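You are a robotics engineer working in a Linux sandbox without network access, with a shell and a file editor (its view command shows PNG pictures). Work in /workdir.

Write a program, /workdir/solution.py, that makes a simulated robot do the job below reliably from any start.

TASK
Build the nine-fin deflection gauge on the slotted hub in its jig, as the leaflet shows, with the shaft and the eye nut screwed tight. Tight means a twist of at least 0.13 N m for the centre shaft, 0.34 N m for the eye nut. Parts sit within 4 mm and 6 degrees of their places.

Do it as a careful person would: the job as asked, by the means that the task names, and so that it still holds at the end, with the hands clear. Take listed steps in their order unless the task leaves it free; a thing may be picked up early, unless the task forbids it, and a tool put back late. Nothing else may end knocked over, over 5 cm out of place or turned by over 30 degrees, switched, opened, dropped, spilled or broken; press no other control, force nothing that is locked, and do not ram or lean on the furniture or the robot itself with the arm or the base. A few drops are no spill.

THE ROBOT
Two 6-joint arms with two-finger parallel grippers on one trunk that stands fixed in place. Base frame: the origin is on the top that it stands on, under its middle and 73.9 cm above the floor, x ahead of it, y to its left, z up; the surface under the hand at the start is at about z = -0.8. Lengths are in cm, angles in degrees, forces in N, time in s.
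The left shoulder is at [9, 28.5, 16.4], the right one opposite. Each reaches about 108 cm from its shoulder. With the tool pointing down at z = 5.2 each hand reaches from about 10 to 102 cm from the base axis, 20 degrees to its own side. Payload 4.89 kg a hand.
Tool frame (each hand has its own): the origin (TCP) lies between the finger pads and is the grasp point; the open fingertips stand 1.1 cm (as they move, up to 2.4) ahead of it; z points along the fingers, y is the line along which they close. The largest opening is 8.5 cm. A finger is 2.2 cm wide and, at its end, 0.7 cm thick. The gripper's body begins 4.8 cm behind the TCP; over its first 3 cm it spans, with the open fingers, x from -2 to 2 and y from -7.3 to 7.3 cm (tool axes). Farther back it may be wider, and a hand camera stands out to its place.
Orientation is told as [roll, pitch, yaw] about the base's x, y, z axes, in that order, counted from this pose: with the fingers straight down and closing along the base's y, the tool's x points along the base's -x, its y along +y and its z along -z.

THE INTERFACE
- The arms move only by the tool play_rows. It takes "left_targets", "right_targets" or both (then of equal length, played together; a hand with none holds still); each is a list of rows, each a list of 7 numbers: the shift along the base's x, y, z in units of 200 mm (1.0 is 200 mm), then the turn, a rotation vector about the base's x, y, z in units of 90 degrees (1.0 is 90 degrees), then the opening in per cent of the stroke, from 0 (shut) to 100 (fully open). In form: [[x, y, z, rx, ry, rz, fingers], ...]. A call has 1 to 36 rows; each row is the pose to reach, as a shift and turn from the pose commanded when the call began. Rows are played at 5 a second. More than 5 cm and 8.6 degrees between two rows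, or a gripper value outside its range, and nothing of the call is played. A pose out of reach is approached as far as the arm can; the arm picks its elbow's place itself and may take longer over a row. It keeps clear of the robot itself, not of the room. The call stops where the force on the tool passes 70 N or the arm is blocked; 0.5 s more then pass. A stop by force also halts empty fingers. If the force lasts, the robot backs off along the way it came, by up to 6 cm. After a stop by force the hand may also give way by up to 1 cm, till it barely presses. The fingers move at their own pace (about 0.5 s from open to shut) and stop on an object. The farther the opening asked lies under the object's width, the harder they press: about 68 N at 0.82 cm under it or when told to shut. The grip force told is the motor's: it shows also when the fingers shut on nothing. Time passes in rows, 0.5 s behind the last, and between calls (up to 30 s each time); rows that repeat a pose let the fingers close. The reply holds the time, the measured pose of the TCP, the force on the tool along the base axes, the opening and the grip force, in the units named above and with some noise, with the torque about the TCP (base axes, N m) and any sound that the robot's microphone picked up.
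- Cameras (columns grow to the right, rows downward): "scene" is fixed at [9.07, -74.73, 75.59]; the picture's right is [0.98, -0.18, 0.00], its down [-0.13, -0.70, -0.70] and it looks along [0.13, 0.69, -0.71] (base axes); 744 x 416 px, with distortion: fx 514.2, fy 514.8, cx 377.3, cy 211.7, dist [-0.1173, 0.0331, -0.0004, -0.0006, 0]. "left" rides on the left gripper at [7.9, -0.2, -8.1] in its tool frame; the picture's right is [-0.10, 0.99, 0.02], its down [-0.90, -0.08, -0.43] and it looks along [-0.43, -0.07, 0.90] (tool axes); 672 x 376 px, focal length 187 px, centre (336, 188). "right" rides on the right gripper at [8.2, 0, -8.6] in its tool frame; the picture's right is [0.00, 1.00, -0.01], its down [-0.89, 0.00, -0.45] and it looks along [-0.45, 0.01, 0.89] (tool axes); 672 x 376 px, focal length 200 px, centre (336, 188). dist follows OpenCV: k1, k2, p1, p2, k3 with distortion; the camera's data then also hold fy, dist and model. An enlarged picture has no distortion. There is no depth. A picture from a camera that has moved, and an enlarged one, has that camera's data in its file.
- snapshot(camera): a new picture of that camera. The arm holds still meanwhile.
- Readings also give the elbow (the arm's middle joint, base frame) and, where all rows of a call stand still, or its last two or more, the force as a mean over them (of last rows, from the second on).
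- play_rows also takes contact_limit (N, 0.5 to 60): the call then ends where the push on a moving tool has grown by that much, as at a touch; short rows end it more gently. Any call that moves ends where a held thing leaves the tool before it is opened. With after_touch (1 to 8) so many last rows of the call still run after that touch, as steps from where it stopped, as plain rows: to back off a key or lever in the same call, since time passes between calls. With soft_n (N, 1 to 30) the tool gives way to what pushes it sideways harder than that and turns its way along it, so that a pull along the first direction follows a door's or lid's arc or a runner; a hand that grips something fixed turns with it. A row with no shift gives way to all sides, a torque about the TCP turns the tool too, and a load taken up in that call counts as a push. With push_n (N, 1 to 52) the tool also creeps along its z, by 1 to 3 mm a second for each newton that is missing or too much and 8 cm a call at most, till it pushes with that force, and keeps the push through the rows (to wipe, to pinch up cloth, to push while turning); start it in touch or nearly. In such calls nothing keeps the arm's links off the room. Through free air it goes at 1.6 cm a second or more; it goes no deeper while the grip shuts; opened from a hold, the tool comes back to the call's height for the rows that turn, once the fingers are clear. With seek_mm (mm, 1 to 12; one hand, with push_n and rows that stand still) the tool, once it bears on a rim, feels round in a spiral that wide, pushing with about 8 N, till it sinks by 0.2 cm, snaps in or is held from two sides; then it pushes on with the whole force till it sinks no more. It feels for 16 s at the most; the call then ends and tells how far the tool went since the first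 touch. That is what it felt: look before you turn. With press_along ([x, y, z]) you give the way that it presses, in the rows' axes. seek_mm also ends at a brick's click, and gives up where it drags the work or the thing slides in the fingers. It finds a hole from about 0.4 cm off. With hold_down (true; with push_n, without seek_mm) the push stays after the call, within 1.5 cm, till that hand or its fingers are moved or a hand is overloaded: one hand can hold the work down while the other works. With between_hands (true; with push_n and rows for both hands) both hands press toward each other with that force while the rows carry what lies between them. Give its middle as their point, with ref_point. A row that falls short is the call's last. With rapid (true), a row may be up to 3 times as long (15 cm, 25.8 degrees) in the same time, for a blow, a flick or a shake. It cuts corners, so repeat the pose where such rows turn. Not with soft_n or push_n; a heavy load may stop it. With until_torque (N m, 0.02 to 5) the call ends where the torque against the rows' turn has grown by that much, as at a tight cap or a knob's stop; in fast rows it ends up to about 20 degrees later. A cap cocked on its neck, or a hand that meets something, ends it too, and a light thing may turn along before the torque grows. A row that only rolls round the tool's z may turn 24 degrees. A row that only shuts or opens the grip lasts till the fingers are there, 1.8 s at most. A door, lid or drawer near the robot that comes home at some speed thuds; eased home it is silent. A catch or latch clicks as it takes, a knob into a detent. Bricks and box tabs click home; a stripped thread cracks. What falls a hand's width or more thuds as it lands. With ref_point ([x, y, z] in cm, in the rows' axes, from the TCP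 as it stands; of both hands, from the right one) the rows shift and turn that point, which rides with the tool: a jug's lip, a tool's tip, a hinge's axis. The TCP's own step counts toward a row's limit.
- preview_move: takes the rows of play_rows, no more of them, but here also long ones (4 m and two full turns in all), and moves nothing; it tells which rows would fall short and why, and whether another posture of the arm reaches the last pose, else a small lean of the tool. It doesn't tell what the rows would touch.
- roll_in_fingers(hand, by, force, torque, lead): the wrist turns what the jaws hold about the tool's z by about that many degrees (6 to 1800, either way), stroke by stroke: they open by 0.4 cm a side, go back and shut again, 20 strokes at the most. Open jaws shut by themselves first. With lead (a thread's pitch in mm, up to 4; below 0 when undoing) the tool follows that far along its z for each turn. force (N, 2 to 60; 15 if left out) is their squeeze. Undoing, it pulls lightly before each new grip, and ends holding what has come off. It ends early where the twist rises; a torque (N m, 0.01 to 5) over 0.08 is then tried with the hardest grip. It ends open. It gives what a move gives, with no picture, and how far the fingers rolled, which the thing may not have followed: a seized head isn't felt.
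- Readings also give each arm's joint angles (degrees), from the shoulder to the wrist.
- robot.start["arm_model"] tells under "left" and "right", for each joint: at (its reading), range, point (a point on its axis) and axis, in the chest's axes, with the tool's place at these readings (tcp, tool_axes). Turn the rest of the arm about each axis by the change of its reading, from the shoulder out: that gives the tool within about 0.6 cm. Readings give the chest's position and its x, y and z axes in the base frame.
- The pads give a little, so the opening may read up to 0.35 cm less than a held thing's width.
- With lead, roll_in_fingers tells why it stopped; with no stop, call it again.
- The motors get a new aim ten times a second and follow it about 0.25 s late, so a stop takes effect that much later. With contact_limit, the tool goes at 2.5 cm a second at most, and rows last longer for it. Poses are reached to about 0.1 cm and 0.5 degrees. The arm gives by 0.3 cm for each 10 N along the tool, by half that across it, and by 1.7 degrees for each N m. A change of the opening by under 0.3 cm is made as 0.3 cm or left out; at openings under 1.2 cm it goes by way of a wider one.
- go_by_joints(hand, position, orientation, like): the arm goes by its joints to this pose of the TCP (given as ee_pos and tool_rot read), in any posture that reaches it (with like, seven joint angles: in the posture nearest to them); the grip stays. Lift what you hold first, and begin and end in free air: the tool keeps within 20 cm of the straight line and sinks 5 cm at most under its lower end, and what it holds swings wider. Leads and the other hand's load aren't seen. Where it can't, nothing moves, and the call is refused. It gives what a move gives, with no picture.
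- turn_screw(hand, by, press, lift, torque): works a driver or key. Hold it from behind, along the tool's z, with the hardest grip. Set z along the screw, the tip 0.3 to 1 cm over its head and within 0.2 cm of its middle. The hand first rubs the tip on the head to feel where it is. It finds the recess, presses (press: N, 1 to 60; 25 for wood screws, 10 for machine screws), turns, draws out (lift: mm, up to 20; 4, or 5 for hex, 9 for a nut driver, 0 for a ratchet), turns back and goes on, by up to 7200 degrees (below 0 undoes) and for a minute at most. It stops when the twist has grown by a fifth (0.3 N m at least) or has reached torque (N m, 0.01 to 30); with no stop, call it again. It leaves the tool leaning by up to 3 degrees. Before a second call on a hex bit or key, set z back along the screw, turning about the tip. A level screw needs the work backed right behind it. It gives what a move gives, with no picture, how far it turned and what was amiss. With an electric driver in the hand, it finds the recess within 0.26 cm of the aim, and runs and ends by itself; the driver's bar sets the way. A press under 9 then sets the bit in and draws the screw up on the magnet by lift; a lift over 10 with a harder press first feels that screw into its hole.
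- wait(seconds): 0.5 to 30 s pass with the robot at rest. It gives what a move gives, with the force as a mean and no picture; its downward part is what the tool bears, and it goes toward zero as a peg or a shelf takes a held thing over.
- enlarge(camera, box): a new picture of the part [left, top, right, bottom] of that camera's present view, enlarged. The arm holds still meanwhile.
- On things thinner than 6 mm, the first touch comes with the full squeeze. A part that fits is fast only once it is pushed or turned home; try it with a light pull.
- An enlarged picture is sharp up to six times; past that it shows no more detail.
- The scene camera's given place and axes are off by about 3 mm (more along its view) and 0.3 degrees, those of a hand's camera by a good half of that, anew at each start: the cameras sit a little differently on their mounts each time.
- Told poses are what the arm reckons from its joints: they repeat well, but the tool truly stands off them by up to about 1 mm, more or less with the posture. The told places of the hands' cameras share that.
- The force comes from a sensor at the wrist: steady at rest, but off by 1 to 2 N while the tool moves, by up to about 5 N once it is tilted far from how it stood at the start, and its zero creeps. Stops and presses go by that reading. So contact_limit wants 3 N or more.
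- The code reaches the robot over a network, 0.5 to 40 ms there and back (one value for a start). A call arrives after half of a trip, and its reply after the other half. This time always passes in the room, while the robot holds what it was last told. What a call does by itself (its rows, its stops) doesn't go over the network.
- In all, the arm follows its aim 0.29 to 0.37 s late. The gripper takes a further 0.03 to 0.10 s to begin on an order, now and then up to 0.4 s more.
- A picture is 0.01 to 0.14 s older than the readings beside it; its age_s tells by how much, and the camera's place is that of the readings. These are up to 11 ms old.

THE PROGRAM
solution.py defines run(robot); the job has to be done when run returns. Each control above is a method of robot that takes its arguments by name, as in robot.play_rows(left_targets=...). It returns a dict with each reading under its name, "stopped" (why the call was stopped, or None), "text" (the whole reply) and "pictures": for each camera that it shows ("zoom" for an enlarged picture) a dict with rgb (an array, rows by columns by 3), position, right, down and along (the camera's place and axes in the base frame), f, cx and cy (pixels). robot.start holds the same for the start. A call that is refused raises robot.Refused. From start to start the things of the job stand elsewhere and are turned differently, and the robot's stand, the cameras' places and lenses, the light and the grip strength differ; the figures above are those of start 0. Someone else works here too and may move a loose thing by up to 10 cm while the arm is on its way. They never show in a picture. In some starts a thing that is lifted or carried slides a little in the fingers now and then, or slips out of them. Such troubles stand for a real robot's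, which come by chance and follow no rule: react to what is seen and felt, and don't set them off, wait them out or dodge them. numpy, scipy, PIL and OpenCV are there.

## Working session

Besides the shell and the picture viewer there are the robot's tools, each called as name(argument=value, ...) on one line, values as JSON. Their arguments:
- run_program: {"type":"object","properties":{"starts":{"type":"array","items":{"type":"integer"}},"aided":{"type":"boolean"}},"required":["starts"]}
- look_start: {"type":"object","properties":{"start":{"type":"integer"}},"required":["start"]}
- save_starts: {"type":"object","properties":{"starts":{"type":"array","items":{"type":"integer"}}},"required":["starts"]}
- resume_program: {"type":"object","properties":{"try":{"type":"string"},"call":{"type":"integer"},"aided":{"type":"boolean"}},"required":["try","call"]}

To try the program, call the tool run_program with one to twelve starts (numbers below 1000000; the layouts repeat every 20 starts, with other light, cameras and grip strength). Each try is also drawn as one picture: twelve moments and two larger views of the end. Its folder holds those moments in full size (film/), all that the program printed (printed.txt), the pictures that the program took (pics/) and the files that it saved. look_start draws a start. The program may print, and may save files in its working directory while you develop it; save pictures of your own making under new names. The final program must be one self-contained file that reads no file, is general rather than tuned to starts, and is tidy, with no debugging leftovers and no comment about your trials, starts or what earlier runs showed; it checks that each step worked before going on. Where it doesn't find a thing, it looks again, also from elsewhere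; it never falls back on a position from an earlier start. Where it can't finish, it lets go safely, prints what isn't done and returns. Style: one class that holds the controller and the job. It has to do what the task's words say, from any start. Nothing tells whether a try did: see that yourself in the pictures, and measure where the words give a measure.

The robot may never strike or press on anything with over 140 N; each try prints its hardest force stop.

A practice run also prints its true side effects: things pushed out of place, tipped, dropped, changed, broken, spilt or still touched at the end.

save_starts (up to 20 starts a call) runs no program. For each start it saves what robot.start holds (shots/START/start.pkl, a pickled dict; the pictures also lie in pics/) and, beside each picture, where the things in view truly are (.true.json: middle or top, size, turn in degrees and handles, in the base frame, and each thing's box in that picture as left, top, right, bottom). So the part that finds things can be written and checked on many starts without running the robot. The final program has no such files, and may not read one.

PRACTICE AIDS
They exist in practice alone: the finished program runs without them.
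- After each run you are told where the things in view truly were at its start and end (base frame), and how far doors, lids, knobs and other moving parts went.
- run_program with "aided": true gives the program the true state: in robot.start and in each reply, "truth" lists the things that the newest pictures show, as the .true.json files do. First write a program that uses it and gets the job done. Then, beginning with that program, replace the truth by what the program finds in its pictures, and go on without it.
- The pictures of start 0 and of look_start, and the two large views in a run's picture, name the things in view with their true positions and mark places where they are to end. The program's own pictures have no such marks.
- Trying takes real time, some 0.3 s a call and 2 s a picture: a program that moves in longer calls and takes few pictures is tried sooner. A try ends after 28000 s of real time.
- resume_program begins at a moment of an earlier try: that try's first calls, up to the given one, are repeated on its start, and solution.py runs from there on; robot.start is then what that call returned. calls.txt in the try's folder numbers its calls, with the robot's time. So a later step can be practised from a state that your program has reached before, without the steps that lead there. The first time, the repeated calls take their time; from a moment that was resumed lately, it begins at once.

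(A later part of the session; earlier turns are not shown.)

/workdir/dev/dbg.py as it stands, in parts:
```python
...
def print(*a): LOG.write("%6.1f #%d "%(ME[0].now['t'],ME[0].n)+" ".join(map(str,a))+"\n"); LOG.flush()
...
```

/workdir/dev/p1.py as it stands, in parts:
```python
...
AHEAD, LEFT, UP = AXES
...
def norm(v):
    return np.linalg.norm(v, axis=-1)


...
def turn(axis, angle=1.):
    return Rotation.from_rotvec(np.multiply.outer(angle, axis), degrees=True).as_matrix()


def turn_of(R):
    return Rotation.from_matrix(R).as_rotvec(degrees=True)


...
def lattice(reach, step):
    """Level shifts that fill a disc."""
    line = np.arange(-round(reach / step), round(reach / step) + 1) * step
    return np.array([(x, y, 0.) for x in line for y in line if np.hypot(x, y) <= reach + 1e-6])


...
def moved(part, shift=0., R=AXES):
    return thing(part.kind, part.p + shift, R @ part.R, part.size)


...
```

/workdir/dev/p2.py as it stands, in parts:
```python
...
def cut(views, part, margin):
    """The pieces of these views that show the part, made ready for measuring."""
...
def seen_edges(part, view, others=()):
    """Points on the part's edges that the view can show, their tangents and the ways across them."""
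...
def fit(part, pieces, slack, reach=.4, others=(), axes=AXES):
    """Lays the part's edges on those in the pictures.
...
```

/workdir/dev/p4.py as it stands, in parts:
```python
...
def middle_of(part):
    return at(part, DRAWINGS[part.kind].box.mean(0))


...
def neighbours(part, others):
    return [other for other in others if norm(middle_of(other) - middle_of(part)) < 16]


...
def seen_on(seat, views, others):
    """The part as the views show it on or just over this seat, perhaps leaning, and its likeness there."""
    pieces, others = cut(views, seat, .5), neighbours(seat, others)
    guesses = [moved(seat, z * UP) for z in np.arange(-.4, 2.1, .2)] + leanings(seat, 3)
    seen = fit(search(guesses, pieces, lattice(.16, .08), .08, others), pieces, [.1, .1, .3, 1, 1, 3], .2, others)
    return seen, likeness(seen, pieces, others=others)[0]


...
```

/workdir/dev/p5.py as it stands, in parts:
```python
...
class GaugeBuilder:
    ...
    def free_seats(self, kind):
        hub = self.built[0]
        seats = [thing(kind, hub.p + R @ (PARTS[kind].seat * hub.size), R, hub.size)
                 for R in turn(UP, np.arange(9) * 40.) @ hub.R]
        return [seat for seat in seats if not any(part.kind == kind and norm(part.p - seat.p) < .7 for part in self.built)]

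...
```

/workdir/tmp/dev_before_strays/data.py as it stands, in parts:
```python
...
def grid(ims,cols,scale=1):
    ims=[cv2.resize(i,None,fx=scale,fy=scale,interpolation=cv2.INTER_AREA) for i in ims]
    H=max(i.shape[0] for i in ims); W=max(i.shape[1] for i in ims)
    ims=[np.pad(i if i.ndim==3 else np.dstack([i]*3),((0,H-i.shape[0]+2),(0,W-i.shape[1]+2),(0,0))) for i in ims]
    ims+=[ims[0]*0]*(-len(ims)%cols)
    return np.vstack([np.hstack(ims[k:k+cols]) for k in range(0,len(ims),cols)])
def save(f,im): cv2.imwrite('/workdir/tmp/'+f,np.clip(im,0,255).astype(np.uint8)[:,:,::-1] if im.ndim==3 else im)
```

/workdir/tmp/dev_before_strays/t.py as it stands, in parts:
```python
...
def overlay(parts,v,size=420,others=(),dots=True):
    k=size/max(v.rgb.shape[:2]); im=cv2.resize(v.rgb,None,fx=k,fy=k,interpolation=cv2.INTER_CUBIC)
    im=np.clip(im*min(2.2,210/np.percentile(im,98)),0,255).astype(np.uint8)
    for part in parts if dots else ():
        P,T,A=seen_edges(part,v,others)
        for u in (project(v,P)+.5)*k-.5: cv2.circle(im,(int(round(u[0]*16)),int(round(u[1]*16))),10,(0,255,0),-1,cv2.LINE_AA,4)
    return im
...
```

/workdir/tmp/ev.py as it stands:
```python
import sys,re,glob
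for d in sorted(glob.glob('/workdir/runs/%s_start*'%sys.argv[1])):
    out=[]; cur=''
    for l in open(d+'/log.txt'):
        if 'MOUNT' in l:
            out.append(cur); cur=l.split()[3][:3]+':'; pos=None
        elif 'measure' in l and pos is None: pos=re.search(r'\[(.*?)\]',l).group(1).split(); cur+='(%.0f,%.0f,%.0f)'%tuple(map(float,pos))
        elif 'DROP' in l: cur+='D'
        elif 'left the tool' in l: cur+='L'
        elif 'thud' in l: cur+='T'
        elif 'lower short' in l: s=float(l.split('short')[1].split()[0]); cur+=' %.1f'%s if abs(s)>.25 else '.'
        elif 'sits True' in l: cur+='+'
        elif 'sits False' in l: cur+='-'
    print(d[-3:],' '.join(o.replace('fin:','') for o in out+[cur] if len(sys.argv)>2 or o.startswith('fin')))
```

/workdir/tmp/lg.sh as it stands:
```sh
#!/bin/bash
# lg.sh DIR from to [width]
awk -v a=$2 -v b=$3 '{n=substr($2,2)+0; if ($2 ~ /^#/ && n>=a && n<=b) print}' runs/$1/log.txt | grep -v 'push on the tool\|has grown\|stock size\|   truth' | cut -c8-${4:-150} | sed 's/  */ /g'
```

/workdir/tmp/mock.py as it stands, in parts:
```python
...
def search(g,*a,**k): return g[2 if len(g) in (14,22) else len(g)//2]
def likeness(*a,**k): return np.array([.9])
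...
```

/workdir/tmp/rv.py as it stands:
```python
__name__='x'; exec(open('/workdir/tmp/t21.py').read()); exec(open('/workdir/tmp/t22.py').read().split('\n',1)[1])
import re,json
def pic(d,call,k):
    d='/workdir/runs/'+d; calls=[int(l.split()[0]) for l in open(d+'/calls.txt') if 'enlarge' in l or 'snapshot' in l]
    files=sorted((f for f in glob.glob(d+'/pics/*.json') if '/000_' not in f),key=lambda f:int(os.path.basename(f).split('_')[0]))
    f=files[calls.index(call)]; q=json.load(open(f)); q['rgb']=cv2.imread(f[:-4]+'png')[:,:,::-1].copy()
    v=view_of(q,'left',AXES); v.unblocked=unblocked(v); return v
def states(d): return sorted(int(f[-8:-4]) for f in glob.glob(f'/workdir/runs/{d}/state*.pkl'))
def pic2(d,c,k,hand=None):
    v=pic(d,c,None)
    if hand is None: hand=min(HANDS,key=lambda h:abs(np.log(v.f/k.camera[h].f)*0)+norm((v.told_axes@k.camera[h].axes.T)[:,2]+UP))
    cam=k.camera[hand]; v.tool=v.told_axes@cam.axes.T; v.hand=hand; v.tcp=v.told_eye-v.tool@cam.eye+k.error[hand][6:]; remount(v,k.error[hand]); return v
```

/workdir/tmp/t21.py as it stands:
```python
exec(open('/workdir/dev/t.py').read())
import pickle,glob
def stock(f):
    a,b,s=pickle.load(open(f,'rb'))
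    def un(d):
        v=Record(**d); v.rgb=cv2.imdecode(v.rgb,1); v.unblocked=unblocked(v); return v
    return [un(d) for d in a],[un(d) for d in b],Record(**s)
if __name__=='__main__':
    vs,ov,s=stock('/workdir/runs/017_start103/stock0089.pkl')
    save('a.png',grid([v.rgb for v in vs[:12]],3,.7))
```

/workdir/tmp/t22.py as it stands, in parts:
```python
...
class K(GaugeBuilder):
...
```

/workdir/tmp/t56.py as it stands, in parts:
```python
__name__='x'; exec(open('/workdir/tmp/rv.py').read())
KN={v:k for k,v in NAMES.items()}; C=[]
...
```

run_program(starts=[400,401,402,403,404,405,406,407,408,409,170])

```text
start 400: the program ran to its end; ended at 1087 s after 524 calls; force stops 0; side effects: none; picture: runs/028_start400/film.png
truly, at the start (base frame, cm): gauge fin middle [28.7, -17.6, 6.9], turned 21.0 degrees; gauge fin middle [27.4, -14.0, 6.9], turned 21.0 degrees; gauge fin middle [26.0, -10.4, 6.9], turned 21.0 degrees; gauge fin middle [24.7, -6.8, 6.9], turned 21.0 degrees; gauge fin middle [23.3, -3.3, 6.9], turned 21.0 degrees; gauge fin middle [28.7, 4.7, 6.9], turned -153.0 degrees; gauge fin middle [30.4, 1.2, 6.9], turned -153.0 degrees; gauge fin middle [32.2, -2.2, 6.9], turned -153.0 degrees; gauge fin middle [33.9, -5.6, 6.9], turned -153.0 degrees; nose cap middle [8.5, 13.3, 1.2], turned 93.0 degrees; brass washer middle [43.6, 17.1, -0.5], turned 125.0 degrees; red collar middle [18.5, -30.0, -0.3], turned 41.0 degrees; centre shaft middle [25.2, 33.0, 8.5], turned 136.0 degrees; eye nut middle [12.5, -0.7, 0.2], turned 14.0 degrees; alcohol spray trigger middle [55.9, 31.4, 17.1], turned to -0.0 degrees (shut 0.0, open 20.0); alcohol spray middle [54.2, 33.8, 10.4], turned 124.0 degrees
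truly, at the end (base frame, cm): gauge fin middle [21.9, 18.0, 10.5], turned 148.0 degrees; gauge fin middle [21.4, 15.1, 10.5], turned -172.0 degrees; gauge fin middle [22.8, 12.5, 10.5], turned -132.0 degrees; gauge fin middle [25.4, 11.5, 10.5], turned -92.0 degrees; gauge fin middle [29.6, 14.9, 10.5], turned -12.0 degrees; gauge fin middle [27.1, 19.7, 10.5], turned 69.0 degrees; gauge fin middle [29.3, 17.7, 10.5], turned 28.0 degrees; gauge fin middle [24.2, 19.8, 10.5], turned 108.0 degrees; gauge fin middle [28.2, 12.4, 10.5], turned -52.0 degrees; nose cap middle [25.6, 15.7, 17.9], turned 122.0 degrees; brass washer middle [25.5, 15.7, 20.1], turned 112.0 degrees; red collar middle [25.5, 15.7, 20.8], turned 64.0 degrees; centre shaft middle [25.5, 15.7, 14.3], turned -91.0 degrees; eye nut middle [25.5, 15.7, 24.1], turned -7.0 degrees
truly, parts that move: alcohol spray trigger turns from 0 (shut) to 20 (open) degrees: -0 at the start, -0 to -0 on the way, -0 at the end

start 401: the program ran to its end; ended at 1086 s after 524 calls; force stops 0; side effects: none; picture: runs/028_start401/film.png
truly, at the start (base frame, cm): gauge fin middle [32.1, -16.8, 7.4], turned -155.0 degrees; gauge fin middle [33.7, -20.3, 7.4], turned -155.0 degrees; gauge fin middle [35.3, -23.7, 7.4], turned -155.0 degrees; gauge fin middle [37.0, -27.2, 7.4], turned -155.0 degrees; gauge fin middle [38.6, -30.7, 7.4], turned -155.0 degrees; gauge fin middle [45.0, -11.2, 7.4], turned -164.0 degrees; gauge fin middle [46.1, -14.9, 7.4], turned -164.0 degrees; gauge fin middle [47.1, -18.6, 7.4], turned -164.0 degrees; gauge fin middle [48.1, -22.3, 7.4], turned -164.0 degrees; nose cap middle [20.5, 16.4, 1.8], turned 119.0 degrees; brass washer middle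 [25.4, -9.6, 0.1], turned -143.0 degrees; red collar middle [18.4, -24.5, 0.3], turned 39.0 degrees; centre shaft middle [51.0, 31.5, 8.9], turned 86.0 degrees; eye nut middle [32.8, -40.3, 0.8], turned -31.0 degrees; leaflet middle [66.3, -18.4, 12.1], turned -78.0 degrees; parts board middle [52.5, 24.8, 1.1], turned -67.0 degrees
truly, at the end (base frame, cm): gauge fin middle [40.4, -0.9, 10.8], turned -11.0 degrees; gauge fin middle [33.6, -3.3, 10.8], turned -131.0 degrees; gauge fin middle [32.2, -0.8, 10.8], turned -171.0 degrees; gauge fin middle [32.7, 2.1, 10.8], turned 149.0 degrees; gauge fin middle [40.0, 1.9, 10.8], turned 29.0 degrees; gauge fin middle [39.0, -3.4, 10.8], turned -51.0 degrees; gauge fin middle [36.2, -4.3, 10.8], turned -91.0 degrees; gauge fin middle [37.8, 3.8, 10.8], turned 69.0 degrees; gauge fin middle [35.0, 3.9, 10.8], turned 109.0 degrees; nose cap middle [36.3, -0.1, 18.0], turned 107.0 degrees; brass washer middle [36.3, -0.1, 20.1], turned -155.0 degrees; red collar middle [36.3, -0.1, 20.8], turned 27.0 degrees; centre shaft middle [36.3, -0.1, 14.5], turned -116.0 degrees; eye nut middle [36.3, -0.1, 24.0], turned 58.0 degrees

start 402: the program ran to its end; ended at 1174 s after 561 calls; force stops 0; side effects: none; picture: runs/028_start402/film.png
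truly, at the start (base frame, cm): gauge fin middle [38.4, 36.1, 7.2], turned -173.0 degrees; gauge fin middle [38.8, 32.1, 7.2], turned -173.0 degrees; gauge fin middle [39.3, 28.0, 7.2], turned -173.0 degrees; gauge fin middle [39.8, 23.9, 7.2], turned -173.0 degrees; gauge fin middle [40.3, 19.8, 7.2], turned -173.0 degrees; gauge fin middle [35.3, -8.1, 7.2], turned -132.0 degrees; gauge fin middle [38.4, -10.9, 7.2], turned -132.0 degrees; gauge fin middle [41.4, -13.7, 7.2], turned -132.0 degrees; gauge fin middle [44.4, -16.4, 7.2], turned -132.0 degrees; nose cap middle [13.8, 12.3, 1.2], turned 95.0 degrees; brass washer middle [6.6, -8.4, -0.5], turned -111.0 degrees; red collar middle [5.8, -18.2, -0.3], turned 170.0 degrees; centre shaft middle [25.6, -7.8, 8.8], turned -36.0 degrees; eye nut middle [32.4, -21.6, 0.2], turned -27.0 degrees; alcohol spray trigger middle [54.5, 46.4, 18.8], turned to -0.0 degrees (shut 0.0, open 20.0); leaflet middle [66.0, -12.6, 13.5], turned -81.0 degrees
truly, at the end (base frame, cm): gauge fin middle [25.1, 9.2, 10.8], turned -173.0 degrees; gauge fin middle [25.7, 12.2, 10.8], turned 148.0 degrees; gauge fin middle [28.2, 14.1, 10.8], turned 107.0 degrees; gauge fin middle [33.5, 11.8, 10.8], turned 27.0 degrees; gauge fin middle [31.3, 13.9, 10.8], turned 67.0 degrees; gauge fin middle [32.3, 6.1, 10.8], turned -53.0 degrees; gauge fin middle [34.0, 8.8, 10.8], turned -13.0 degrees; gauge fin middle [29.4, 5.2, 10.8], turned -93.0 degrees; gauge fin middle [26.5, 6.4, 10.8], turned -133.0 degrees; nose cap middle [29.6, 9.7, 18.4], turned 83.0 degrees; brass washer middle [29.5, 9.8, 20.7], turned -168.0 degrees; red collar middle [29.5, 9.7, 21.4], turned 154.0 degrees; centre shaft middle [29.6, 9.7, 14.7], turned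 95.0 degrees; eye nut middle [29.6, 9.7, 24.9], turned -47.0 degrees
truly, parts that move: alcohol spray trigger turns from 0 (shut) to 20 (open) degrees: -0 at the start, -0 to -0 on the way, -0 at the end

start 403: the program ran to its end; ended at 1104 s after 542 calls; force stops 0; side effects: none; picture: runs/028_start403/film.png
truly, at the start (base frame, cm): gauge fin middle [55.8, 32.0, 7.7], turned 137.0 degrees; gauge fin middle [52.8, 28.9, 7.7], turned 137.0 degrees; gauge fin middle [49.9, 25.7, 7.7], turned 137.0 degrees; gauge fin middle [47.0, 22.6, 7.7], turned 137.0 degrees; gauge fin middle [44.1, 19.4, 7.7], turned 137.0 degrees; gauge fin middle [49.3, -16.2, 7.7], turned -176.0 degrees; gauge fin middle [49.6, -20.4, 7.7], turned -176.0 degrees; gauge fin middle [50.0, -24.7, 7.7], turned -176.0 degrees; gauge fin middle [50.3, -29.0, 7.7], turned -176.0 degrees; nose cap middle [30.7, 23.0, 1.8], turned 46.0 degrees; brass washer middle [52.0, -40.6, 0.0], turned -122.0 degrees; red collar middle [22.3, -37.2, 0.2], turned 75.0 degrees; centre shaft middle [35.0, -20.3, 9.4], turned -26.0 degrees; eye nut middle [33.1, -11.6, 0.8], turned 177.0 degrees; slotted hub middle [40.7, -2.9, 4.6], turned -86.0 degrees; fin holder middle [51.0, 24.7, 1.1], turned -133.0 degrees
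truly, at the end (base frame, cm): gauge fin middle [36.0, -3.1, 11.4], turned -178.0 degrees; gauge fin middle [37.0, 0.0, 11.4], turned 142.0 degrees; gauge fin middle [39.8, 1.7, 11.4], turned 101.0 degrees; gauge fin middle [43.0, 1.2, 11.4], turned 62.0 degrees; gauge fin middle [45.1, -1.2, 11.4], turned 21.0 degrees; gauge fin middle [43.2, -6.9, 11.4], turned -58.0 degrees; gauge fin middle [45.1, -4.4, 11.4], turned -18.0 degrees; gauge fin middle [40.0, -7.5, 11.4], turned -98.0 degrees; gauge fin middle [37.2, -6.1, 11.4], turned -138.0 degrees; nose cap middle [40.7, -2.9, 19.0], turned 28.0 degrees; brass washer middle [40.7, -2.9, 21.3], turned -60.0 degrees; red collar middle [40.7, -2.9, 22.0], turned 97.0 degrees; centre shaft middle [40.7, -2.9, 15.3], turned 9.0 degrees; eye nut middle [40.7, -2.9, 25.5], turned -144.0 degrees

start 404: the program ran to its end; ended at 1071 s after 512 calls; force stops 0; side effects: none; picture: runs/028_start404/film.png
truly, at the start (base frame, cm): gauge fin middle [52.6, 29.4, 8.2], turned 157.0 degrees; gauge fin middle [51.0, 25.5, 8.2], turned 157.0 degrees; gauge fin middle [49.3, 21.5, 8.2], turned 157.0 degrees; gauge fin middle [47.6, 17.6, 8.2], turned 157.0 degrees; gauge fin middle [46.0, 13.7, 8.2], turned 157.0 degrees; gauge fin middle [47.9, -21.3, 8.2], turned 178.0 degrees; gauge fin middle [47.7, -25.5, 8.2], turned 178.0 degrees; gauge fin middle [47.5, -29.8, 8.2], turned 178.0 degrees; gauge fin middle [47.4, -34.1, 8.2], turned 178.0 degrees; nose cap middle [15.8, 18.9, 2.0], turned 99.0 degrees; brass washer middle [54.5, -1.7, 0.1], turned 114.0 degrees; red collar middle [29.8, 11.7, 0.4], turned 91.0 degrees; centre shaft middle [26.6, -24.0, 9.9], turned -32.0 degrees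; eye nut middle [39.5, -17.3, 0.9], turned -162.0 degrees; alcohol spray trigger middle [63.5, 9.1, 19.6], turned to -0.0 degrees (shut 0.0, open 20.0); leaflet middle [69.4, -29.2, 13.9], turned -99.0 degrees
truly, at the end (base frame, cm): gauge fin middle [34.9, -1.8, 12.0], turned 171.0 degrees; gauge fin middle [36.5, 1.0, 12.0], turned 130.0 degrees; gauge fin middle [39.5, 2.1, 12.0], turned 90.0 degrees; gauge fin middle [44.2, -1.8, 12.0], turned 9.0 degrees; gauge fin middle [42.6, 1.0, 12.0], turned 50.0 degrees; gauge fin middle [43.6, -5.0, 12.0], turned -30.0 degrees; gauge fin middle [41.1, -7.1, 12.0], turned -70.0 degrees; gauge fin middle [37.9, -7.1, 12.0], turned -111.0 degrees; gauge fin middle [35.4, -5.0, 12.0], turned -151.0 degrees; nose cap middle [39.5, -2.6, 20.0], turned 110.0 degrees; brass washer middle [39.5, -2.6, 22.4], turned 124.0 degrees; red collar middle [39.5, -2.6, 23.1], turned 58.0 degrees; centre shaft middle [39.5, -2.6, 16.1], turned 64.0 degrees; eye nut middle [39.5, -2.6, 26.8], turned -82.0 degrees
truly, parts that move: alcohol spray trigger turns from 0 (shut) to 20 (open) degrees: -0 at the start, -0 to -0 on the way, -0 at the end

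start 405: the program ran to its end; ended at 1167 s after 546 calls; force stops 0; side effects: none; picture: runs/028_start405/film.png
truly, at the start (base frame, cm): gauge fin middle [37.5, -38.8, 7.2], turned -4.0 degrees; gauge fin middle [37.8, -35.0, 7.2], turned -4.0 degrees; gauge fin middle [38.0, -31.2, 7.2], turned -4.0 degrees; gauge fin middle [38.3, -27.4, 7.2], turned -4.0 degrees; gauge fin middle [38.6, -23.5, 7.2], turned -4.0 degrees; gauge fin middle [19.2, -33.2, 7.2], turned -153.0 degrees; gauge fin middle [21.0, -36.7, 7.2], turned -153.0 degrees; gauge fin middle [22.7, -40.1, 7.2], turned -153.0 degrees; gauge fin middle [24.4, -43.5, 7.2], turned -153.0 degrees; nose cap middle [18.9, 12.3, 1.7], turned 95.0 degrees; brass washer middle [4.0, -25.8, 0.0], turned 125.0 degrees; red collar middle [45.3, -39.5, 0.2], turned 48.0 degrees; centre shaft middle [47.9, 2.1, 8.8], turned -87.0 degrees; eye nut middle [13.7, -18.3, 0.7], turned -83.0 degrees; slotted hub middle [28.5, -7.2, 4.3], turned -87.0 degrees; alcohol spray trigger middle [28.1, -64.6, 16.2], turned to -0.0 degrees (shut 0.0, open 20.0)
truly, at the end (base frame, cm): gauge fin middle [32.5, -8.6, 10.7], turned -19.0 degrees; gauge fin middle [24.2, -7.2, 10.7], turned -179.0 degrees; gauge fin middle [27.7, -3.0, 10.7], turned 101.0 degrees; gauge fin middle [25.2, -4.5, 10.7], turned 141.0 degrees; gauge fin middle [30.7, -10.8, 10.7], turned -59.0 degrees; gauge fin middle [25.2, -10.0, 10.7], turned -139.0 degrees; gauge fin middle [27.8, -11.4, 10.7], turned -99.0 degrees; gauge fin middle [32.4, -5.7, 10.7], turned 21.0 degrees; gauge fin middle [30.6, -3.5, 10.7], turned 61.0 degrees; nose cap middle [28.5, -7.2, 17.8], turned 75.0 degrees; brass washer middle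 [28.5, -7.2, 19.9], turned -176.0 degrees; red collar middle [28.5, -7.2, 20.6], turned 67.0 degrees; centre shaft middle [28.5, -7.2, 14.3], turned -59.0 degrees; eye nut middle [28.5, -7.2, 23.8], turned -113.0 degrees
truly, parts that move: alcohol spray trigger turns from 0 (shut) to 20 (open) degrees: -0 at the start, -0 to -0 on the way, -0 at the end

start 406: the program ran to its end; ended at 1059 s after 512 calls; force stops 0; side effects: none; picture: runs/028_start406/film.png
truly, at the start (base frame, cm): gauge fin middle [39.1, -13.4, 6.5], turned 175.0 degrees; gauge fin middle [38.8, -17.2, 6.5], turned 175.0 degrees; gauge fin middle [38.4, -21.0, 6.5], turned 175.0 degrees; gauge fin middle [38.1, -24.8, 6.5], turned 175.0 degrees; gauge fin middle [37.8, -28.5, 6.5], turned 175.0 degrees; gauge fin middle [55.2, 20.7, 6.5], turned 142.0 degrees; gauge fin middle [52.9, 17.7, 6.5], turned 142.0 degrees; gauge fin middle [50.5, 14.7, 6.5], turned 142.0 degrees; gauge fin middle [48.2, 11.7, 6.5], turned 142.0 degrees; nose cap middle [19.1, 26.1, 1.0], turned 29.0 degrees; brass washer middle [45.1, 4.0, -0.7], turned 52.0 degrees; red collar middle [18.0, -27.7, -0.5], turned 34.0 degrees; centre shaft middle [23.0, -5.2, 8.0], turned 53.0 degrees; eye nut middle [27.0, -26.4, 0.4], turned -2.0 degrees; leaflet middle [58.3, -25.4, 11.1], turned -99.0 degrees; fin holder middle [39.7, -21.1, 0.3], turned -95.0 degrees
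truly, at the end (base frame, cm): gauge fin middle [37.9, 3.3, 9.9], turned -32.0 degrees; gauge fin middle [35.6, 1.5, 9.9], turned -72.0 degrees; gauge fin middle [32.8, 1.6, 9.9], turned -112.0 degrees; gauge fin middle [30.2, 6.4, 9.9], turned 168.0 degrees; gauge fin middle [30.6, 3.5, 9.9], turned -152.0 degrees; gauge fin middle [31.8, 8.8, 9.9], turned 128.0 degrees; gauge fin middle [34.4, 9.7, 9.9], turned 88.0 degrees; gauge fin middle [38.5, 6.1, 9.9], turned 8.0 degrees; gauge fin middle [37.1, 8.7, 9.9], turned 49.0 degrees; nose cap middle [34.3, 5.5, 17.0], turned 37.0 degrees; brass washer middle [34.3, 5.5, 19.2], turned 140.0 degrees; red collar middle [34.3, 5.5, 19.8], turned 41.0 degrees; centre shaft middle [34.3, 5.5, 13.6], turned -104.0 degrees; eye nut middle [34.3, 5.5, 23.1], turned -59.0 degrees
truly, parts that move: alcohol spray trigger turns from 0 (shut) to 20 (open) degrees: -0 at the start, -0 to -0 on the way, -0 at the end

start 407: the program ran to its end; ended at 1074 s after 507 calls; force stops 0; side effects: none; picture: runs/028_start407/film.png
truly, at the start (base frame, cm): gauge fin middle [41.1, 25.2, 8.4], turned -173.0 degrees; gauge fin middle [41.6, 21.1, 8.4], turned -173.0 degrees; gauge fin middle [42.2, 17.0, 8.4], turned -173.0 degrees; gauge fin middle [42.7, 12.8, 8.4], turned -173.0 degrees; gauge fin middle [43.3, 8.7, 8.4], turned -173.0 degrees; gauge fin middle [38.3, -13.7, 8.4], turned -165.0 degrees; gauge fin middle [39.4, -17.7, 8.4], turned -165.0 degrees; gauge fin middle [40.4, -21.7, 8.4], turned -165.0 degrees; gauge fin middle [41.5, -25.7, 8.4], turned -165.0 degrees; nose cap middle [16.2, 20.6, 1.7], turned -81.0 degrees; brass washer middle [18.4, -27.6, -0.3], turned -141.0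 degrees; red collar middle [25.8, -41.3, -0.1], turned -11.0 degrees; centre shaft middle [26.2, -17.7, 10.3], turned -71.0 degrees; eye nut middle [34.0, -40.8, 0.4], turned 72.0 degrees; leaflet middle [63.9, -25.2, 12.8], turned -83.0 degrees; fin holder middle [41.2, -19.4, 0.9], turned -75.0 degrees
truly, at the end (base frame, cm): gauge fin middle [25.7, -5.3, 12.6], turned -169.0 degrees; gauge fin middle [26.2, -2.2, 12.6], turned 152.0 degrees; gauge fin middle [28.5, -0.1, 12.6], turned 112.0 degrees; gauge fin middle [31.7, 0.0, 12.6], turned 72.0 degrees; gauge fin middle [34.1, -2.0, 12.6], turned 31.0 degrees; gauge fin middle [33.3, -7.8, 12.6], turned -48.0 degrees; gauge fin middle [34.8, -5.0, 12.6], turned -8.0 degrees; gauge fin middle [30.3, -8.9, 12.6], turned -88.0 degrees; gauge fin middle [27.3, -8.0, 12.6], turned -128.0 degrees; nose cap middle [30.2, -4.4, 21.2], turned -90.0 degrees; brass washer middle [30.2, -4.4, 23.8], turned -150.0 degrees; red collar middle [30.2, -4.4, 24.6], turned 19.0 degrees; centre shaft middle [30.2, -4.4, 17.0], turned 97.0 degrees; eye nut middle [30.2, -4.4, 28.5], turned 31.0 degrees

start 408: the program ran to its end; ended at 1074 s after 510 calls; force stops 0; side effects: none; picture: runs/028_start408/film.png
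truly, at the start (base frame, cm): gauge fin middle [50.5, -21.0, 7.0], turned 19.0 degrees; gauge fin middle [49.3, -17.4, 7.0], turned 19.0 degrees; gauge fin middle [48.0, -13.7, 7.0], turned 19.0 degrees; gauge fin middle [46.8, -10.0, 7.0], turned 19.0 degrees; gauge fin middle [45.5, -6.4, 7.0], turned 19.0 degrees; gauge fin middle [22.7, -8.0, 7.0], turned -158.0 degrees; gauge fin middle [24.1, -11.6, 7.0], turned -158.0 degrees; gauge fin middle [25.6, -15.2, 7.0], turned -158.0 degrees; gauge fin middle [27.1, -18.7, 7.0], turned -158.0 degrees; nose cap middle [48.4, 21.1, 1.3], turned -161.0 degrees; brass washer middle [34.8, -1.2, -0.5], turned 164.0 degrees; red collar middle [42.2, -23.2, -0.3], turned 176.0 degrees; centre shaft middle [21.3, 20.6, 8.7], turned -93.0 degrees; eye nut middle [43.4, 3.0, 0.2], turned 56.0 degrees; alcohol spray trigger middle [44.1, 42.8, 15.8], turned to -0.0 degrees (shut 0.0, open 20.0); leaflet middle [65.8, -13.2, 12.3], turned -75.0 degrees
truly, at the end (base frame, cm): gauge fin middle [30.0, 5.9, 10.6], turned -128.0 degrees; gauge fin middle [33.9, 13.4, 10.6], turned 73.0 degrees; gauge fin middle [28.4, 8.4, 10.6], turned -168.0 degrees; gauge fin middle [30.9, 13.2, 10.6], turned 112.0 degrees; gauge fin middle [28.8, 11.3, 10.6], turned 152.0 degrees; gauge fin middle [35.4, 6.2, 10.6], turned -48.0 degrees; gauge fin middle [36.8, 8.8, 10.6], turned -9.0 degrees; gauge fin middle [32.7, 5.1, 10.6], turned -88.0 degrees; gauge fin middle [36.2, 11.6, 10.6], turned 32.0 degrees; nose cap middle [32.6, 9.3, 18.0], turned -169.0 degrees; brass washer middle [32.6, 9.3, 20.3], turned 155.0 degrees; red collar middle [32.6, 9.3, 21.0], turned -152.0 degrees; centre shaft middle [32.6, 9.3, 14.4], turned 144.0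 degrees; eye nut middle [32.6, 9.3, 24.3], turned 99.0 degrees
truly, parts that move: alcohol spray trigger turns from 0 (shut) to 20 (open) degrees: -0 at the start, -0 to -0 on the way, -0 at the end

start 409: the program ran to its end; ended at 1132 s after 535 calls; force stops 0; side effects: none; picture: runs/028_start409/film.png
truly, at the start (base frame, cm): gauge fin middle [20.1, 31.4, 6.6], turned -137.0 degrees; gauge fin middle [22.7, 28.6, 6.6], turned -137.0 degrees; gauge fin middle [25.3, 25.8, 6.6], turned -137.0 degrees; gauge fin middle [28.0, 23.0, 6.6], turned -137.0 degrees; gauge fin middle [30.6, 20.2, 6.6], turned -137.0 degrees; gauge fin middle [33.3, -6.5, 6.6], turned 171.0 degrees; gauge fin middle [32.7, -10.3, 6.6], turned 171.0 degrees; gauge fin middle [32.1, -14.0, 6.6], turned 171.0 degrees; gauge fin middle [31.6, -17.8, 6.6], turned 171.0 degrees; nose cap middle [3.9, 18.0, 1.0], turned 116.0 degrees; brass washer middle [37.3, 7.8, -0.7], turned 113.0 degrees; red collar middle [34.4, -25.9, -0.5], turned 30.0 degrees; centre shaft middle [7.1, -12.2, 8.2], turned 64.0 degrees; eye nut middle [38.1, -1.2, -0.1], turned 32.0 degrees; bar code scanner middle [45.7, 31.0, 7.3], turned -141.0 degrees; oil can middle [34.0, 51.6, 7.8], turned 12.0 degrees
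truly, at the end (base frame, cm): gauge fin middle [22.0, 6.0, 10.1], turned -170.0 degrees; gauge fin middle [22.5, 8.8, 10.1], turned 150.0 degrees; gauge fin middle [30.4, 5.9, 10.1], turned -11.0 degrees; gauge fin middle [24.8, 10.6, 10.1], turned 109.0 degrees; gauge fin middle [27.7, 10.6, 10.1], turned 69.0 degrees; gauge fin middle [29.9, 8.7, 10.1], turned 29.0 degrees; gauge fin middle [28.9, 3.4, 10.1], turned -50.0 degrees; gauge fin middle [26.2, 2.4, 10.1], turned -90.0 degrees; gauge fin middle [23.4, 3.4, 10.1], turned -130.0 degrees; nose cap middle [26.2, 6.7, 17.4], turned 144.0 degrees; brass washer middle [26.1, 6.7, 19.5], turned 142.0 degrees; red collar middle [26.1, 6.7, 20.2], turned 58.0 degrees; centre shaft middle [26.2, 6.7, 13.8], turned -134.0 degrees; eye nut middle [26.2, 6.7, 23.5], turned 22.0 degrees

start 170: the program ran to its end; ended at 1225 s after 614 calls; force stops 2, the hardest at 104 N; side effects: none; picture: runs/028_start170/film.png
truly, at the start (base frame, cm): gauge fin middle [45.3, 32.7, 6.9], turned 168.0 degrees; gauge fin middle [44.4, 28.6, 6.9], turned 168.0 degrees; gauge fin middle [43.6, 24.5, 6.9], turned 168.0 degrees; gauge fin middle [42.7, 20.4, 6.9], turned 168.0 degrees; gauge fin middle [41.8, 16.3, 6.9], turned 168.0 degrees; gauge fin middle [47.0, -14.2, 6.9], turned -175.0 degrees; gauge fin middle [47.4, -18.4, 6.9], turned -175.0 degrees; gauge fin middle [47.7, -22.6, 6.9], turned -175.0 degrees; gauge fin middle [48.1, -26.7, 6.9], turned -175.0 degrees; nose cap middle [20.2, 16.0, 1.1], turned -53.0 degrees; brass washer middle [53.1, -2.5, -0.7], turned 158.0 degrees; red collar middle [58.6, -8.5, -0.5], turned -170.0 degrees; centre shaft middle [27.6, -27.1, 8.5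], turned -5.0 degrees; eye nut middle [26.0, -15.1, 0.1], turned -32.0 degrees; oil can middle [56.3, 53.7, 8.9], turned 65.0 degrees; fin holder middle [49.0, -20.3, 0.4], turned -85.0 degrees
truly, at the end (base frame, cm): gauge fin middle [36.0, -4.1, 10.5], turned -168.0 degrees; gauge fin middle [36.4, -1.0, 10.5], turned 152.0 degrees; gauge fin middle [38.7, 1.1, 10.5], turned 112.0 degrees; gauge fin middle [41.9, 1.1, 10.5], turned 72.0 degrees; gauge fin middle [44.4, -0.8, 10.5], turned 32.0 degrees; gauge fin middle [45.7, -14.5, 7.1], turned -175.0 degrees; gauge fin middle [43.5, -6.7, 10.5], turned -48.0 degrees; gauge fin middle [45.0, -3.9, 10.5], turned -8.0 degrees; gauge fin middle [40.6, -7.9, 10.5], turned -88.0 degrees; nose cap middle [20.2, 16.0, 1.1], turned -53.0 degrees; brass washer middle [53.1, -2.5, -0.7], turned 158.0 degrees; red collar middle [58.6, -8.5, -0.5], turned -170.0 degrees; centre shaft middle [40.5, -3.2, 14.3], turned 156.0 degrees; eye nut middle [26.0, -15.1, 0.1], turned -32.0 degrees
```

```bash
cd /workdir && python tmp/ev.py 028 | cut -c1-220 | head -70
```

```text
170 (47,-14,7)L (47,-18,7).+ (42,16,7).+ (48,-23,7).+ (43,20,7).+ (48,-27,7).+ (43,24,7).+ (44,29,7).+ (45,33,7) 3.3 4.5 3.3 3.3- (47,-14,7) -0.4 (47,-15,7) -0.4  (67,-9,-1)  (37,21,-0)  (26,-40,-1) (23,50,7)
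400 (29,5,7).+ (30,1,7) 1.1 1.1+ (32,-2,7).+ (23,-3,7).+ (34,-6,7).+ (25,-7,7).+ (26,-10,7).+ (27,-14,7).+ (29,-18,7) 0.6 0.6+
401 (45,-11,7).+ (32,-17,7).+ (46,-15,7) 0.3 0.3+ (34,-20,7).+ (47,-19,7) 0.5 0.5+ (35,-24,7).+ (48,-22,7).+ (37,-27,7).+ (39,-31,7) -0.3+
402 (40,20,7).+ (35,-8,7).+ (40,24,7).+ (38,-11,7).+ (39,28,7).+ (39,32,7) 0.5 0.5+ (41,-14,7).+ (38,36,7).+ (44,-16,7).+
403 (49,-16,8).+ (50,-20,8).+ (44,19,8).+ (50,-25,8).+ (47,23,8).+ (50,-29,8).+ (50,26,8).+ (53,29,8).+ (56,32,8) 2.1 3.9 2.0 2.0+
404 (46,14,8).+ (48,-21,8).+ (48,18,8).+ (48,-26,8).+ (49,22,8).+ (48,-30,8).+ (51,26,8).+ (47,-34,8).+ (53,30,8).+
405 (39,-24,7).+ (38,-27,7).+ (38,-31,7).+ (19,-33,7).+ (38,-35,7) 0.5 0.5+ (21,-37,7) -0.4+ (23,-40,7).+ (37,-39,7).+ (24,-44,7).+
406 (48,12,6).+ (51,15,6).+ (39,-13,6).+ (53,18,6).+ (39,-17,6).+ (55,21,6).+ (38,-21,6).+ (38,-25,6).+ (38,-29,7).+
407 (38,-14,8).+ (39,-18,8).+ (43,9,8).+ (40,-22,8).+ (43,13,8).+ (41,-26,8).+ (42,17,8).+ (42,21,9).+ (41,25,8).+
408 (23,-8,7) 0.3 0.3+ (45,-6,7).+ (24,-12,7).+ (47,-10,7).+ (26,-15,7) -0.3+ (48,-14,7) -0.3+ (27,-19,7).+ (49,-17,7).+ (51,-21,7).+
409 (31,20,7).+ (33,-6,7).+ (28,23,7).+ (33,-10,6) 2.2 2.4 0.6 0.6+ (25,26,7).+ (32,-14,6).+ (23,29,7).+ (32,-18,6).+ (20,31,7).+
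```

```bash
cd /workdir && tmp/lg.sh 028_start170 125 165 210; echo ...; tmp/lg.sh 028_start170 285 440 210 | head -70
```

```text
#126 sits 0.46 shaft at [40.5 -3.1 14.62] tilt 0.3 yaw -28
#126 sits True [0.06 0.08 0.36]
#126 MOUNT fin 2 cpu 38
#126 plan right cost 0.13 [ 19. 48. 13. 0. 0. -14.] cam 1.0
#128 measure 0.61 fin at [ 46.96 -14.13 6.89] tilt 0.0 yaw -175
#128 plan right cost 0.13 [ 18. 48. 13. 0. 0. -13.] cam 1.0
#131 measure 0.71 fin at [ 46.94 -14.15 6.82] tilt 0.0 yaw -175
#134 shut 0.52 of 0.52 [0.2, 0.5, 0.4] 34.1
#136 > play_rows ['stopped in row 3 (right hand): the held thing left the tool; the commanded pose is now the measured one']
#136 fin: it slipped out of the fingers
#138 MOUNT fin 2 cpu 39
#149 detect fin 1 -> 1 best left 0.82
#149 1.58 fin at [ 46.92 -14.06 6.93] tilt 0.0 yaw -177
#149 plan right cost 0.12 [13. 46. 13. 0. 0. -9.] cam 1.0
#151 measure 0.61 fin at [ 47.29 -18.33 6.78] tilt 0.0 yaw -175
#151 plan right cost 0.14 [13. 46. 13. 0. 0. -9.] cam 1.0
#153 measure 0.71 fin at [ 47.29 -18.32 6.81] tilt 0.0 yaw -175
#156 shut 0.52 of 0.52 [0.1, 0.3, 0.2] 33.5
#159 realign 0.79 hub at [40.46 -3.17 5.42] tilt 0.0 yaw -9
#159 moved [-0. -0.02 0. ] q [ 28. 50. 22. 0. 0. 104.] held fin at [43.59 -6.59 15.84] tilt 0.4 yaw -48
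#164 lower short -0.16 push [-0.2 0.6 0.5]
...
#285 lower short 0.06 push [-0.2 0.3 1.4]
#290 sits 0.63 fin at [36.26 -0.91 10.33] tilt 0.1 yaw 151
#290 sits True [-0.08 0.05 -0.23]
#290 MOUNT fin 9 cpu 70
#290 plan left cost 0.60 [ 4. 42. 13. 10. 3. -16.] cam 1.0
#292 measure 0.55 fin at [45.22 32.69 6.84] tilt 0.0 yaw 168
#292 plan left cost 0.61 [ 4. 42. 13. 10. 3. -16.] cam 1.0
#294 measure 0.63 fin at [45.2 32.67 6.76] tilt 0.0 yaw 168
#297 shut 0.52 of 0.52 [0.2, -1.3, -0.6] 33.6
#300 realign 0.66 hub at [40.43 -3.22 5.42] tilt 0.0 yaw -9
#300 moved [0.01 0. 0. ] q [-40. 55. 22. 6. -7. 50.] held fin at [35.93 -4.14 15.84] tilt 0.4 yaw -169
#305 lower short 3.32 push [ 0.7 -0.5 0.4]
#310 lower short 4.46 push [0.2 0. 0.9]
#315 lower short 3.33 push [ 0. -0.1 0.1]
#318 lower short 3.33 push [ 0.3 -0.1 0.2]
#328 sits 0.16 fin at [35.88 -4.1 11.19] tilt 0.4 yaw -170
#328 sits False [0.01 0. 0.63]
#328 fin: it isn't on its seat
#329 MOUNT fin 9 cpu 72
#341 detect fin 1 -> 0 best left 0.89
#341 plan left cost 0.58 [-43. 68. 13. 0. 0. 45.] cam 1.0
#344 measure 0.58 fin at [ 46.94 -14.1 6.81] tilt 0.0 yaw -177
#344 plan left cost 0.50 [-43. 68. 13. 0. 0. 45.] cam 1.0
#346 measure 0.67 fin at [ 46.93 -14.12 6.75] tilt 0.0 yaw -177
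#349 shut 0.52 of 0.52 [1.1, -0.7, -0.4] 33.9
#351 > play_rows ['stopped in row 17 (left hand): the force on the tool passed its limit at 90 N (the readings are from after the stop); the commande']
#352 fin: the arm was stopped on its way
#358 lower short -0.43 push [-0.6 -0.4 0.3]
#360 MOUNT fin 9 cpu 98
#360 plan right cost 1.04 [ 18. 48. 12. 0. 0. 164.] cam -1.0
#363 measure 0.32 fin at [ 47.13 -14.51 6.74] tilt 3.8 yaw -176
#363 plan right cost 1.09 [ 20. 49. 12. 0. -4. 164.] cam -1.0
#366 measure 0.64 fin at [ 47. -14.19 6.93] tilt 0.0 yaw -173
#369 shut 0.52 of 0.52 [0.0, -0.3, 0.2] 33.7
#371 > play_rows ['stopped in row 17 (right hand): the force on the tool passed its limit at 104 N (the readings are from after the stop); the comman']
#372 fin: the arm was stopped on its way
#378 lower short -0.39 push [-0.2 -0.1 -0.2]
#380 MOUNT fin 9 cpu 99
#380 fin: it can't be taken from there
#381 MOUNT fin 9 cpu 99
#440 detect fin 2 -> 2 best left 0.64
#440 0.78 fin at [ 13.36 -44.67 -0.45] tilt 90.0 yaw 90
#440 0.67 fin at [66.74 -9.05 -0.44] tilt 90.0 yaw -77
#440 plan right cost 2.75 [17. 68. 1. 0. 0. 86.] cam 1.0
```

View /workdir/runs/028_start170/film.png

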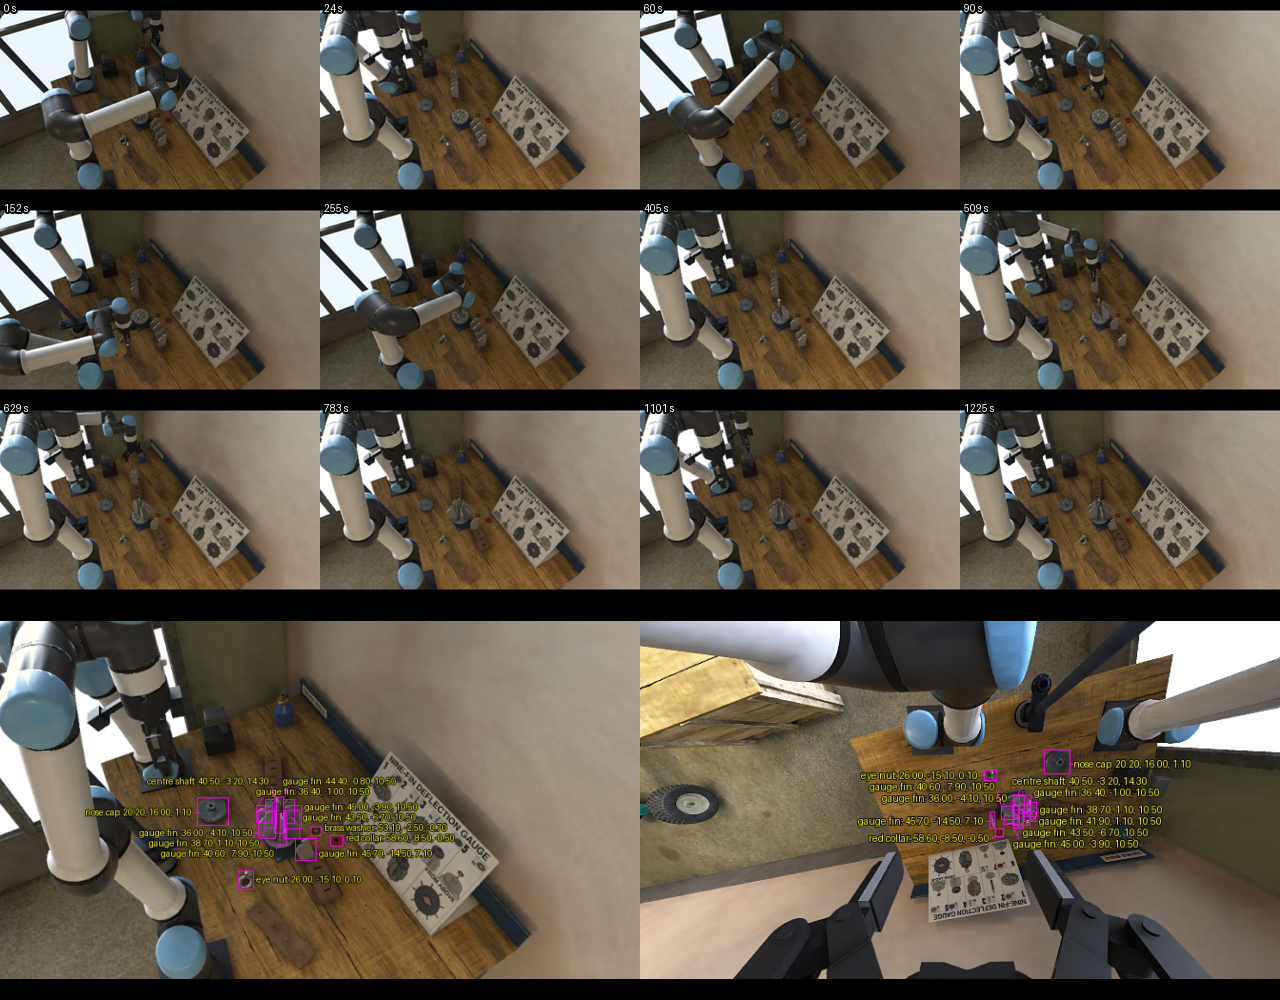

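```bash
cd /workdir && export OMP_NUM_THREADS=1; sed -n 316,342p runs/028_start170/calls.txt | tr '\n' ';'; python - <<'E'
__name__='x'; exec(open('/workdir/tmp/rv.py').read())
d='028_start170'; k=K(d,329); seat=min(k.free_seats('fin'),key=lambda s:norm(middle_of(s)-(36,-4,10)))
calls=[int(l.split()[0]) for l in open(f'runs/{d}/calls.txt') if 'enlarge' in l and 318<int(l.split()[0])<342]
ims=[]
for c in calls:
    v=pic2(d,c,k,'left' if c<330 else None); pc=cut([v],seat,.5)[0]; o=neighbours(seat,k.built)
    print(c,v.hand,v.eye.round(),likeness(seat,[pc],others=o),len(seen_edges(seat,pc,o)[0]),seen_on(seat,[v],k.built)[1]); ims.append(overlay([seat],pc,400,o))
save('a.png',grid(ims,4,1))
E
```

```text
316 704.6 s play_rows;317 705.6 s wait;318 706.5 s play_rows;319 707.5 s play_rows;320 708.9 s play_rows;321 714.0 s play_rows;322 715.4 s play_rows;323 715.5 s enlarge;324 718.5 s play_rows;325 718.5 s enlarge;326 723.5 s play_rows;327 724.7 s play_rows;328 724.7 s enlarge;329 726.8 s play_rows;330 731.0 s play_rows;331 734.9 s play_rows;332 734.9 s enlarge;333 737.8 s play_rows;334 737.9 s enlarge;335 742.5 s play_rows;336 745.2 s play_rows;337 745.2 s enlarge;338 748.9 s play_rows;339 748.9 s enlarge;340 753.4 s play_rows;341 753.4 s enlarge;342 782.5 s play_rows;323 left [43. -0. 40.] [0.185] 101 0.32342679735640406
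325 left [43. -8. 40.] [0.121] 124 0.19442204066685267
328 left [32.  3. 40.] [0.115] 125 0.18813282169707835
332 right [31. -8. 43.] [0.073] 113 0.25711936139045877
334 right [ 39. -12.  43.] [0.125] 114 0.18039288486007357
337 right [42.  3. 43.] [0.093] 117 0.1892118600698618
339 right [31.  0. 43.] [0.145] 114 0.20858807595360357
341 right [ 39. -12.  43.] [0.113] 114 0.18226971591476107
```

View /workdir/tmp/a.png

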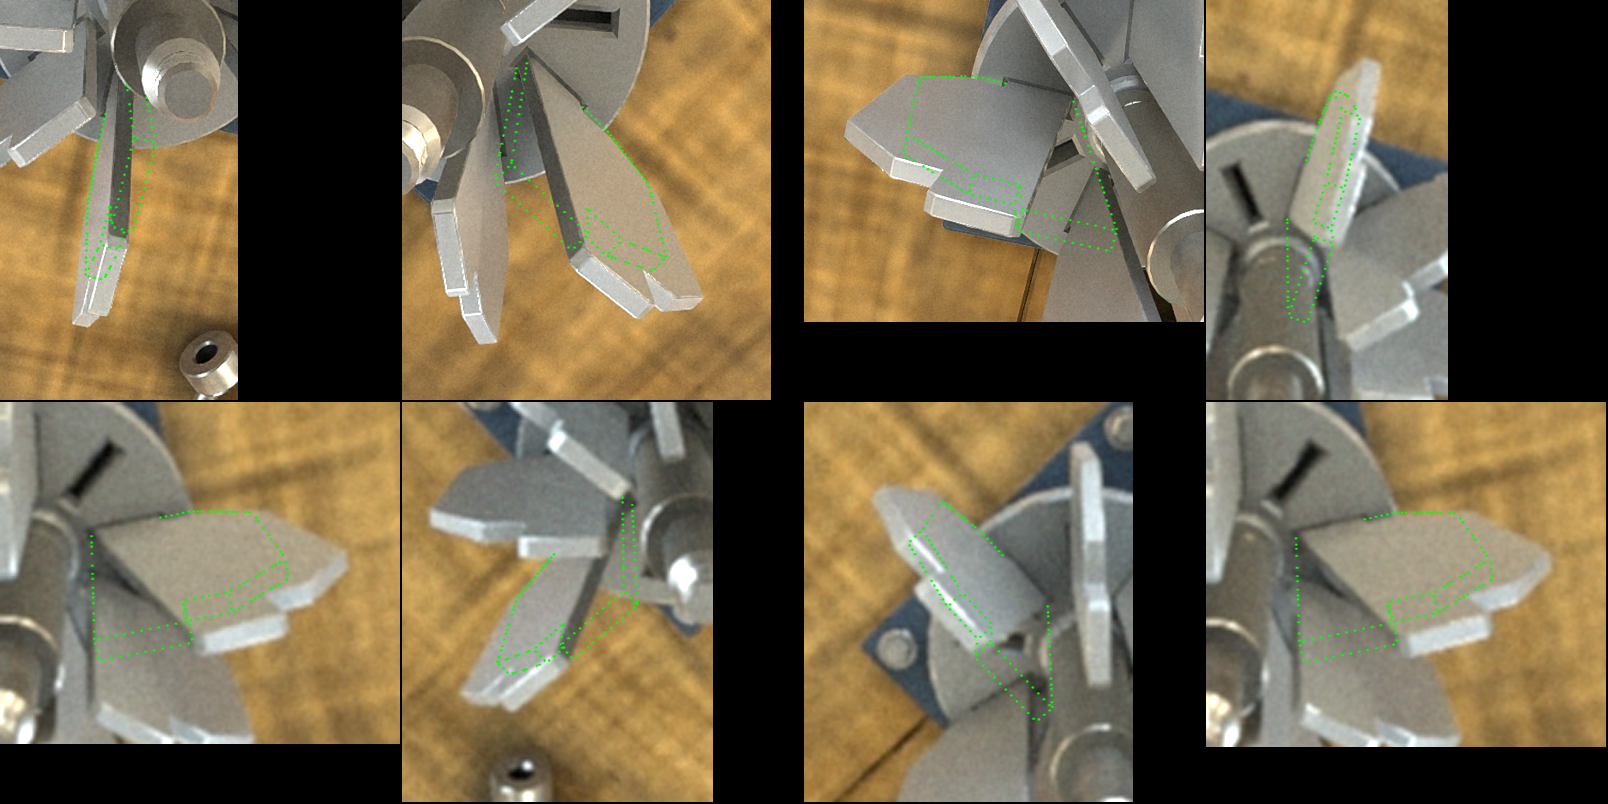

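```bash
cd /workdir && export OMP_NUM_THREADS=1; python - <<'E'
__name__='x'; exec(open('/workdir/tmp/rv.py').read())
d='028_start170'; k=K(d,329); seat=min(k.free_seats('fin'),key=lambda s:norm(middle_of(s)-(36,-4,10)))
vs=[pic2(d,c,k,'left') for c in (323,325,328)]; o=neighbours(seat,k.built); pc=cut(vs,seat,2)
G=[moved(seat,z*UP+x*seat.R[:,0],turn(seat.R[:,1],a)) for z in np.arange(0,2.1,.3) for a in range(4,20,2) for x in (-.6,-.3,0,.3)]
p=fit(search(G,pc,lattice(.3,.15),.15,o),pc,[.5,.5,.5,6,6,6],.4,o); print(likeness(p,pc,others=o),(p.p-seat.p)@seat.R,turn_of(seat.R.T@p.R),seat.size)
ims=[overlay([p],v,400,o) for v in pc]
for dd,c in ((d,300),(d,280),('028_start403',None)):
    if c is None:
        L=open(f'runs/{dd}/log.txt').read().split('\n'); i=[i for i,l in enumerate(L) if 'lower short 3.9' in l][0]; c=int(re.search(r'#(\d+)',[l for l in L[:i] if 'realign' in l][-1])[1])
    ims.append(cv2.resize(pic(dd,c,None).rgb,None,fx=.8,fy=.8))
save('a.png',grid(ims,3,1))
E
```

```text
[0.699] [-0.122 -0.003  1.002] [ 0.366  9.609 -0.006] [0.983 0.983 0.981]Traceback (most recent call last):
  File "<stdin>", line 9, in <module>
IndexError: list index out of range
```

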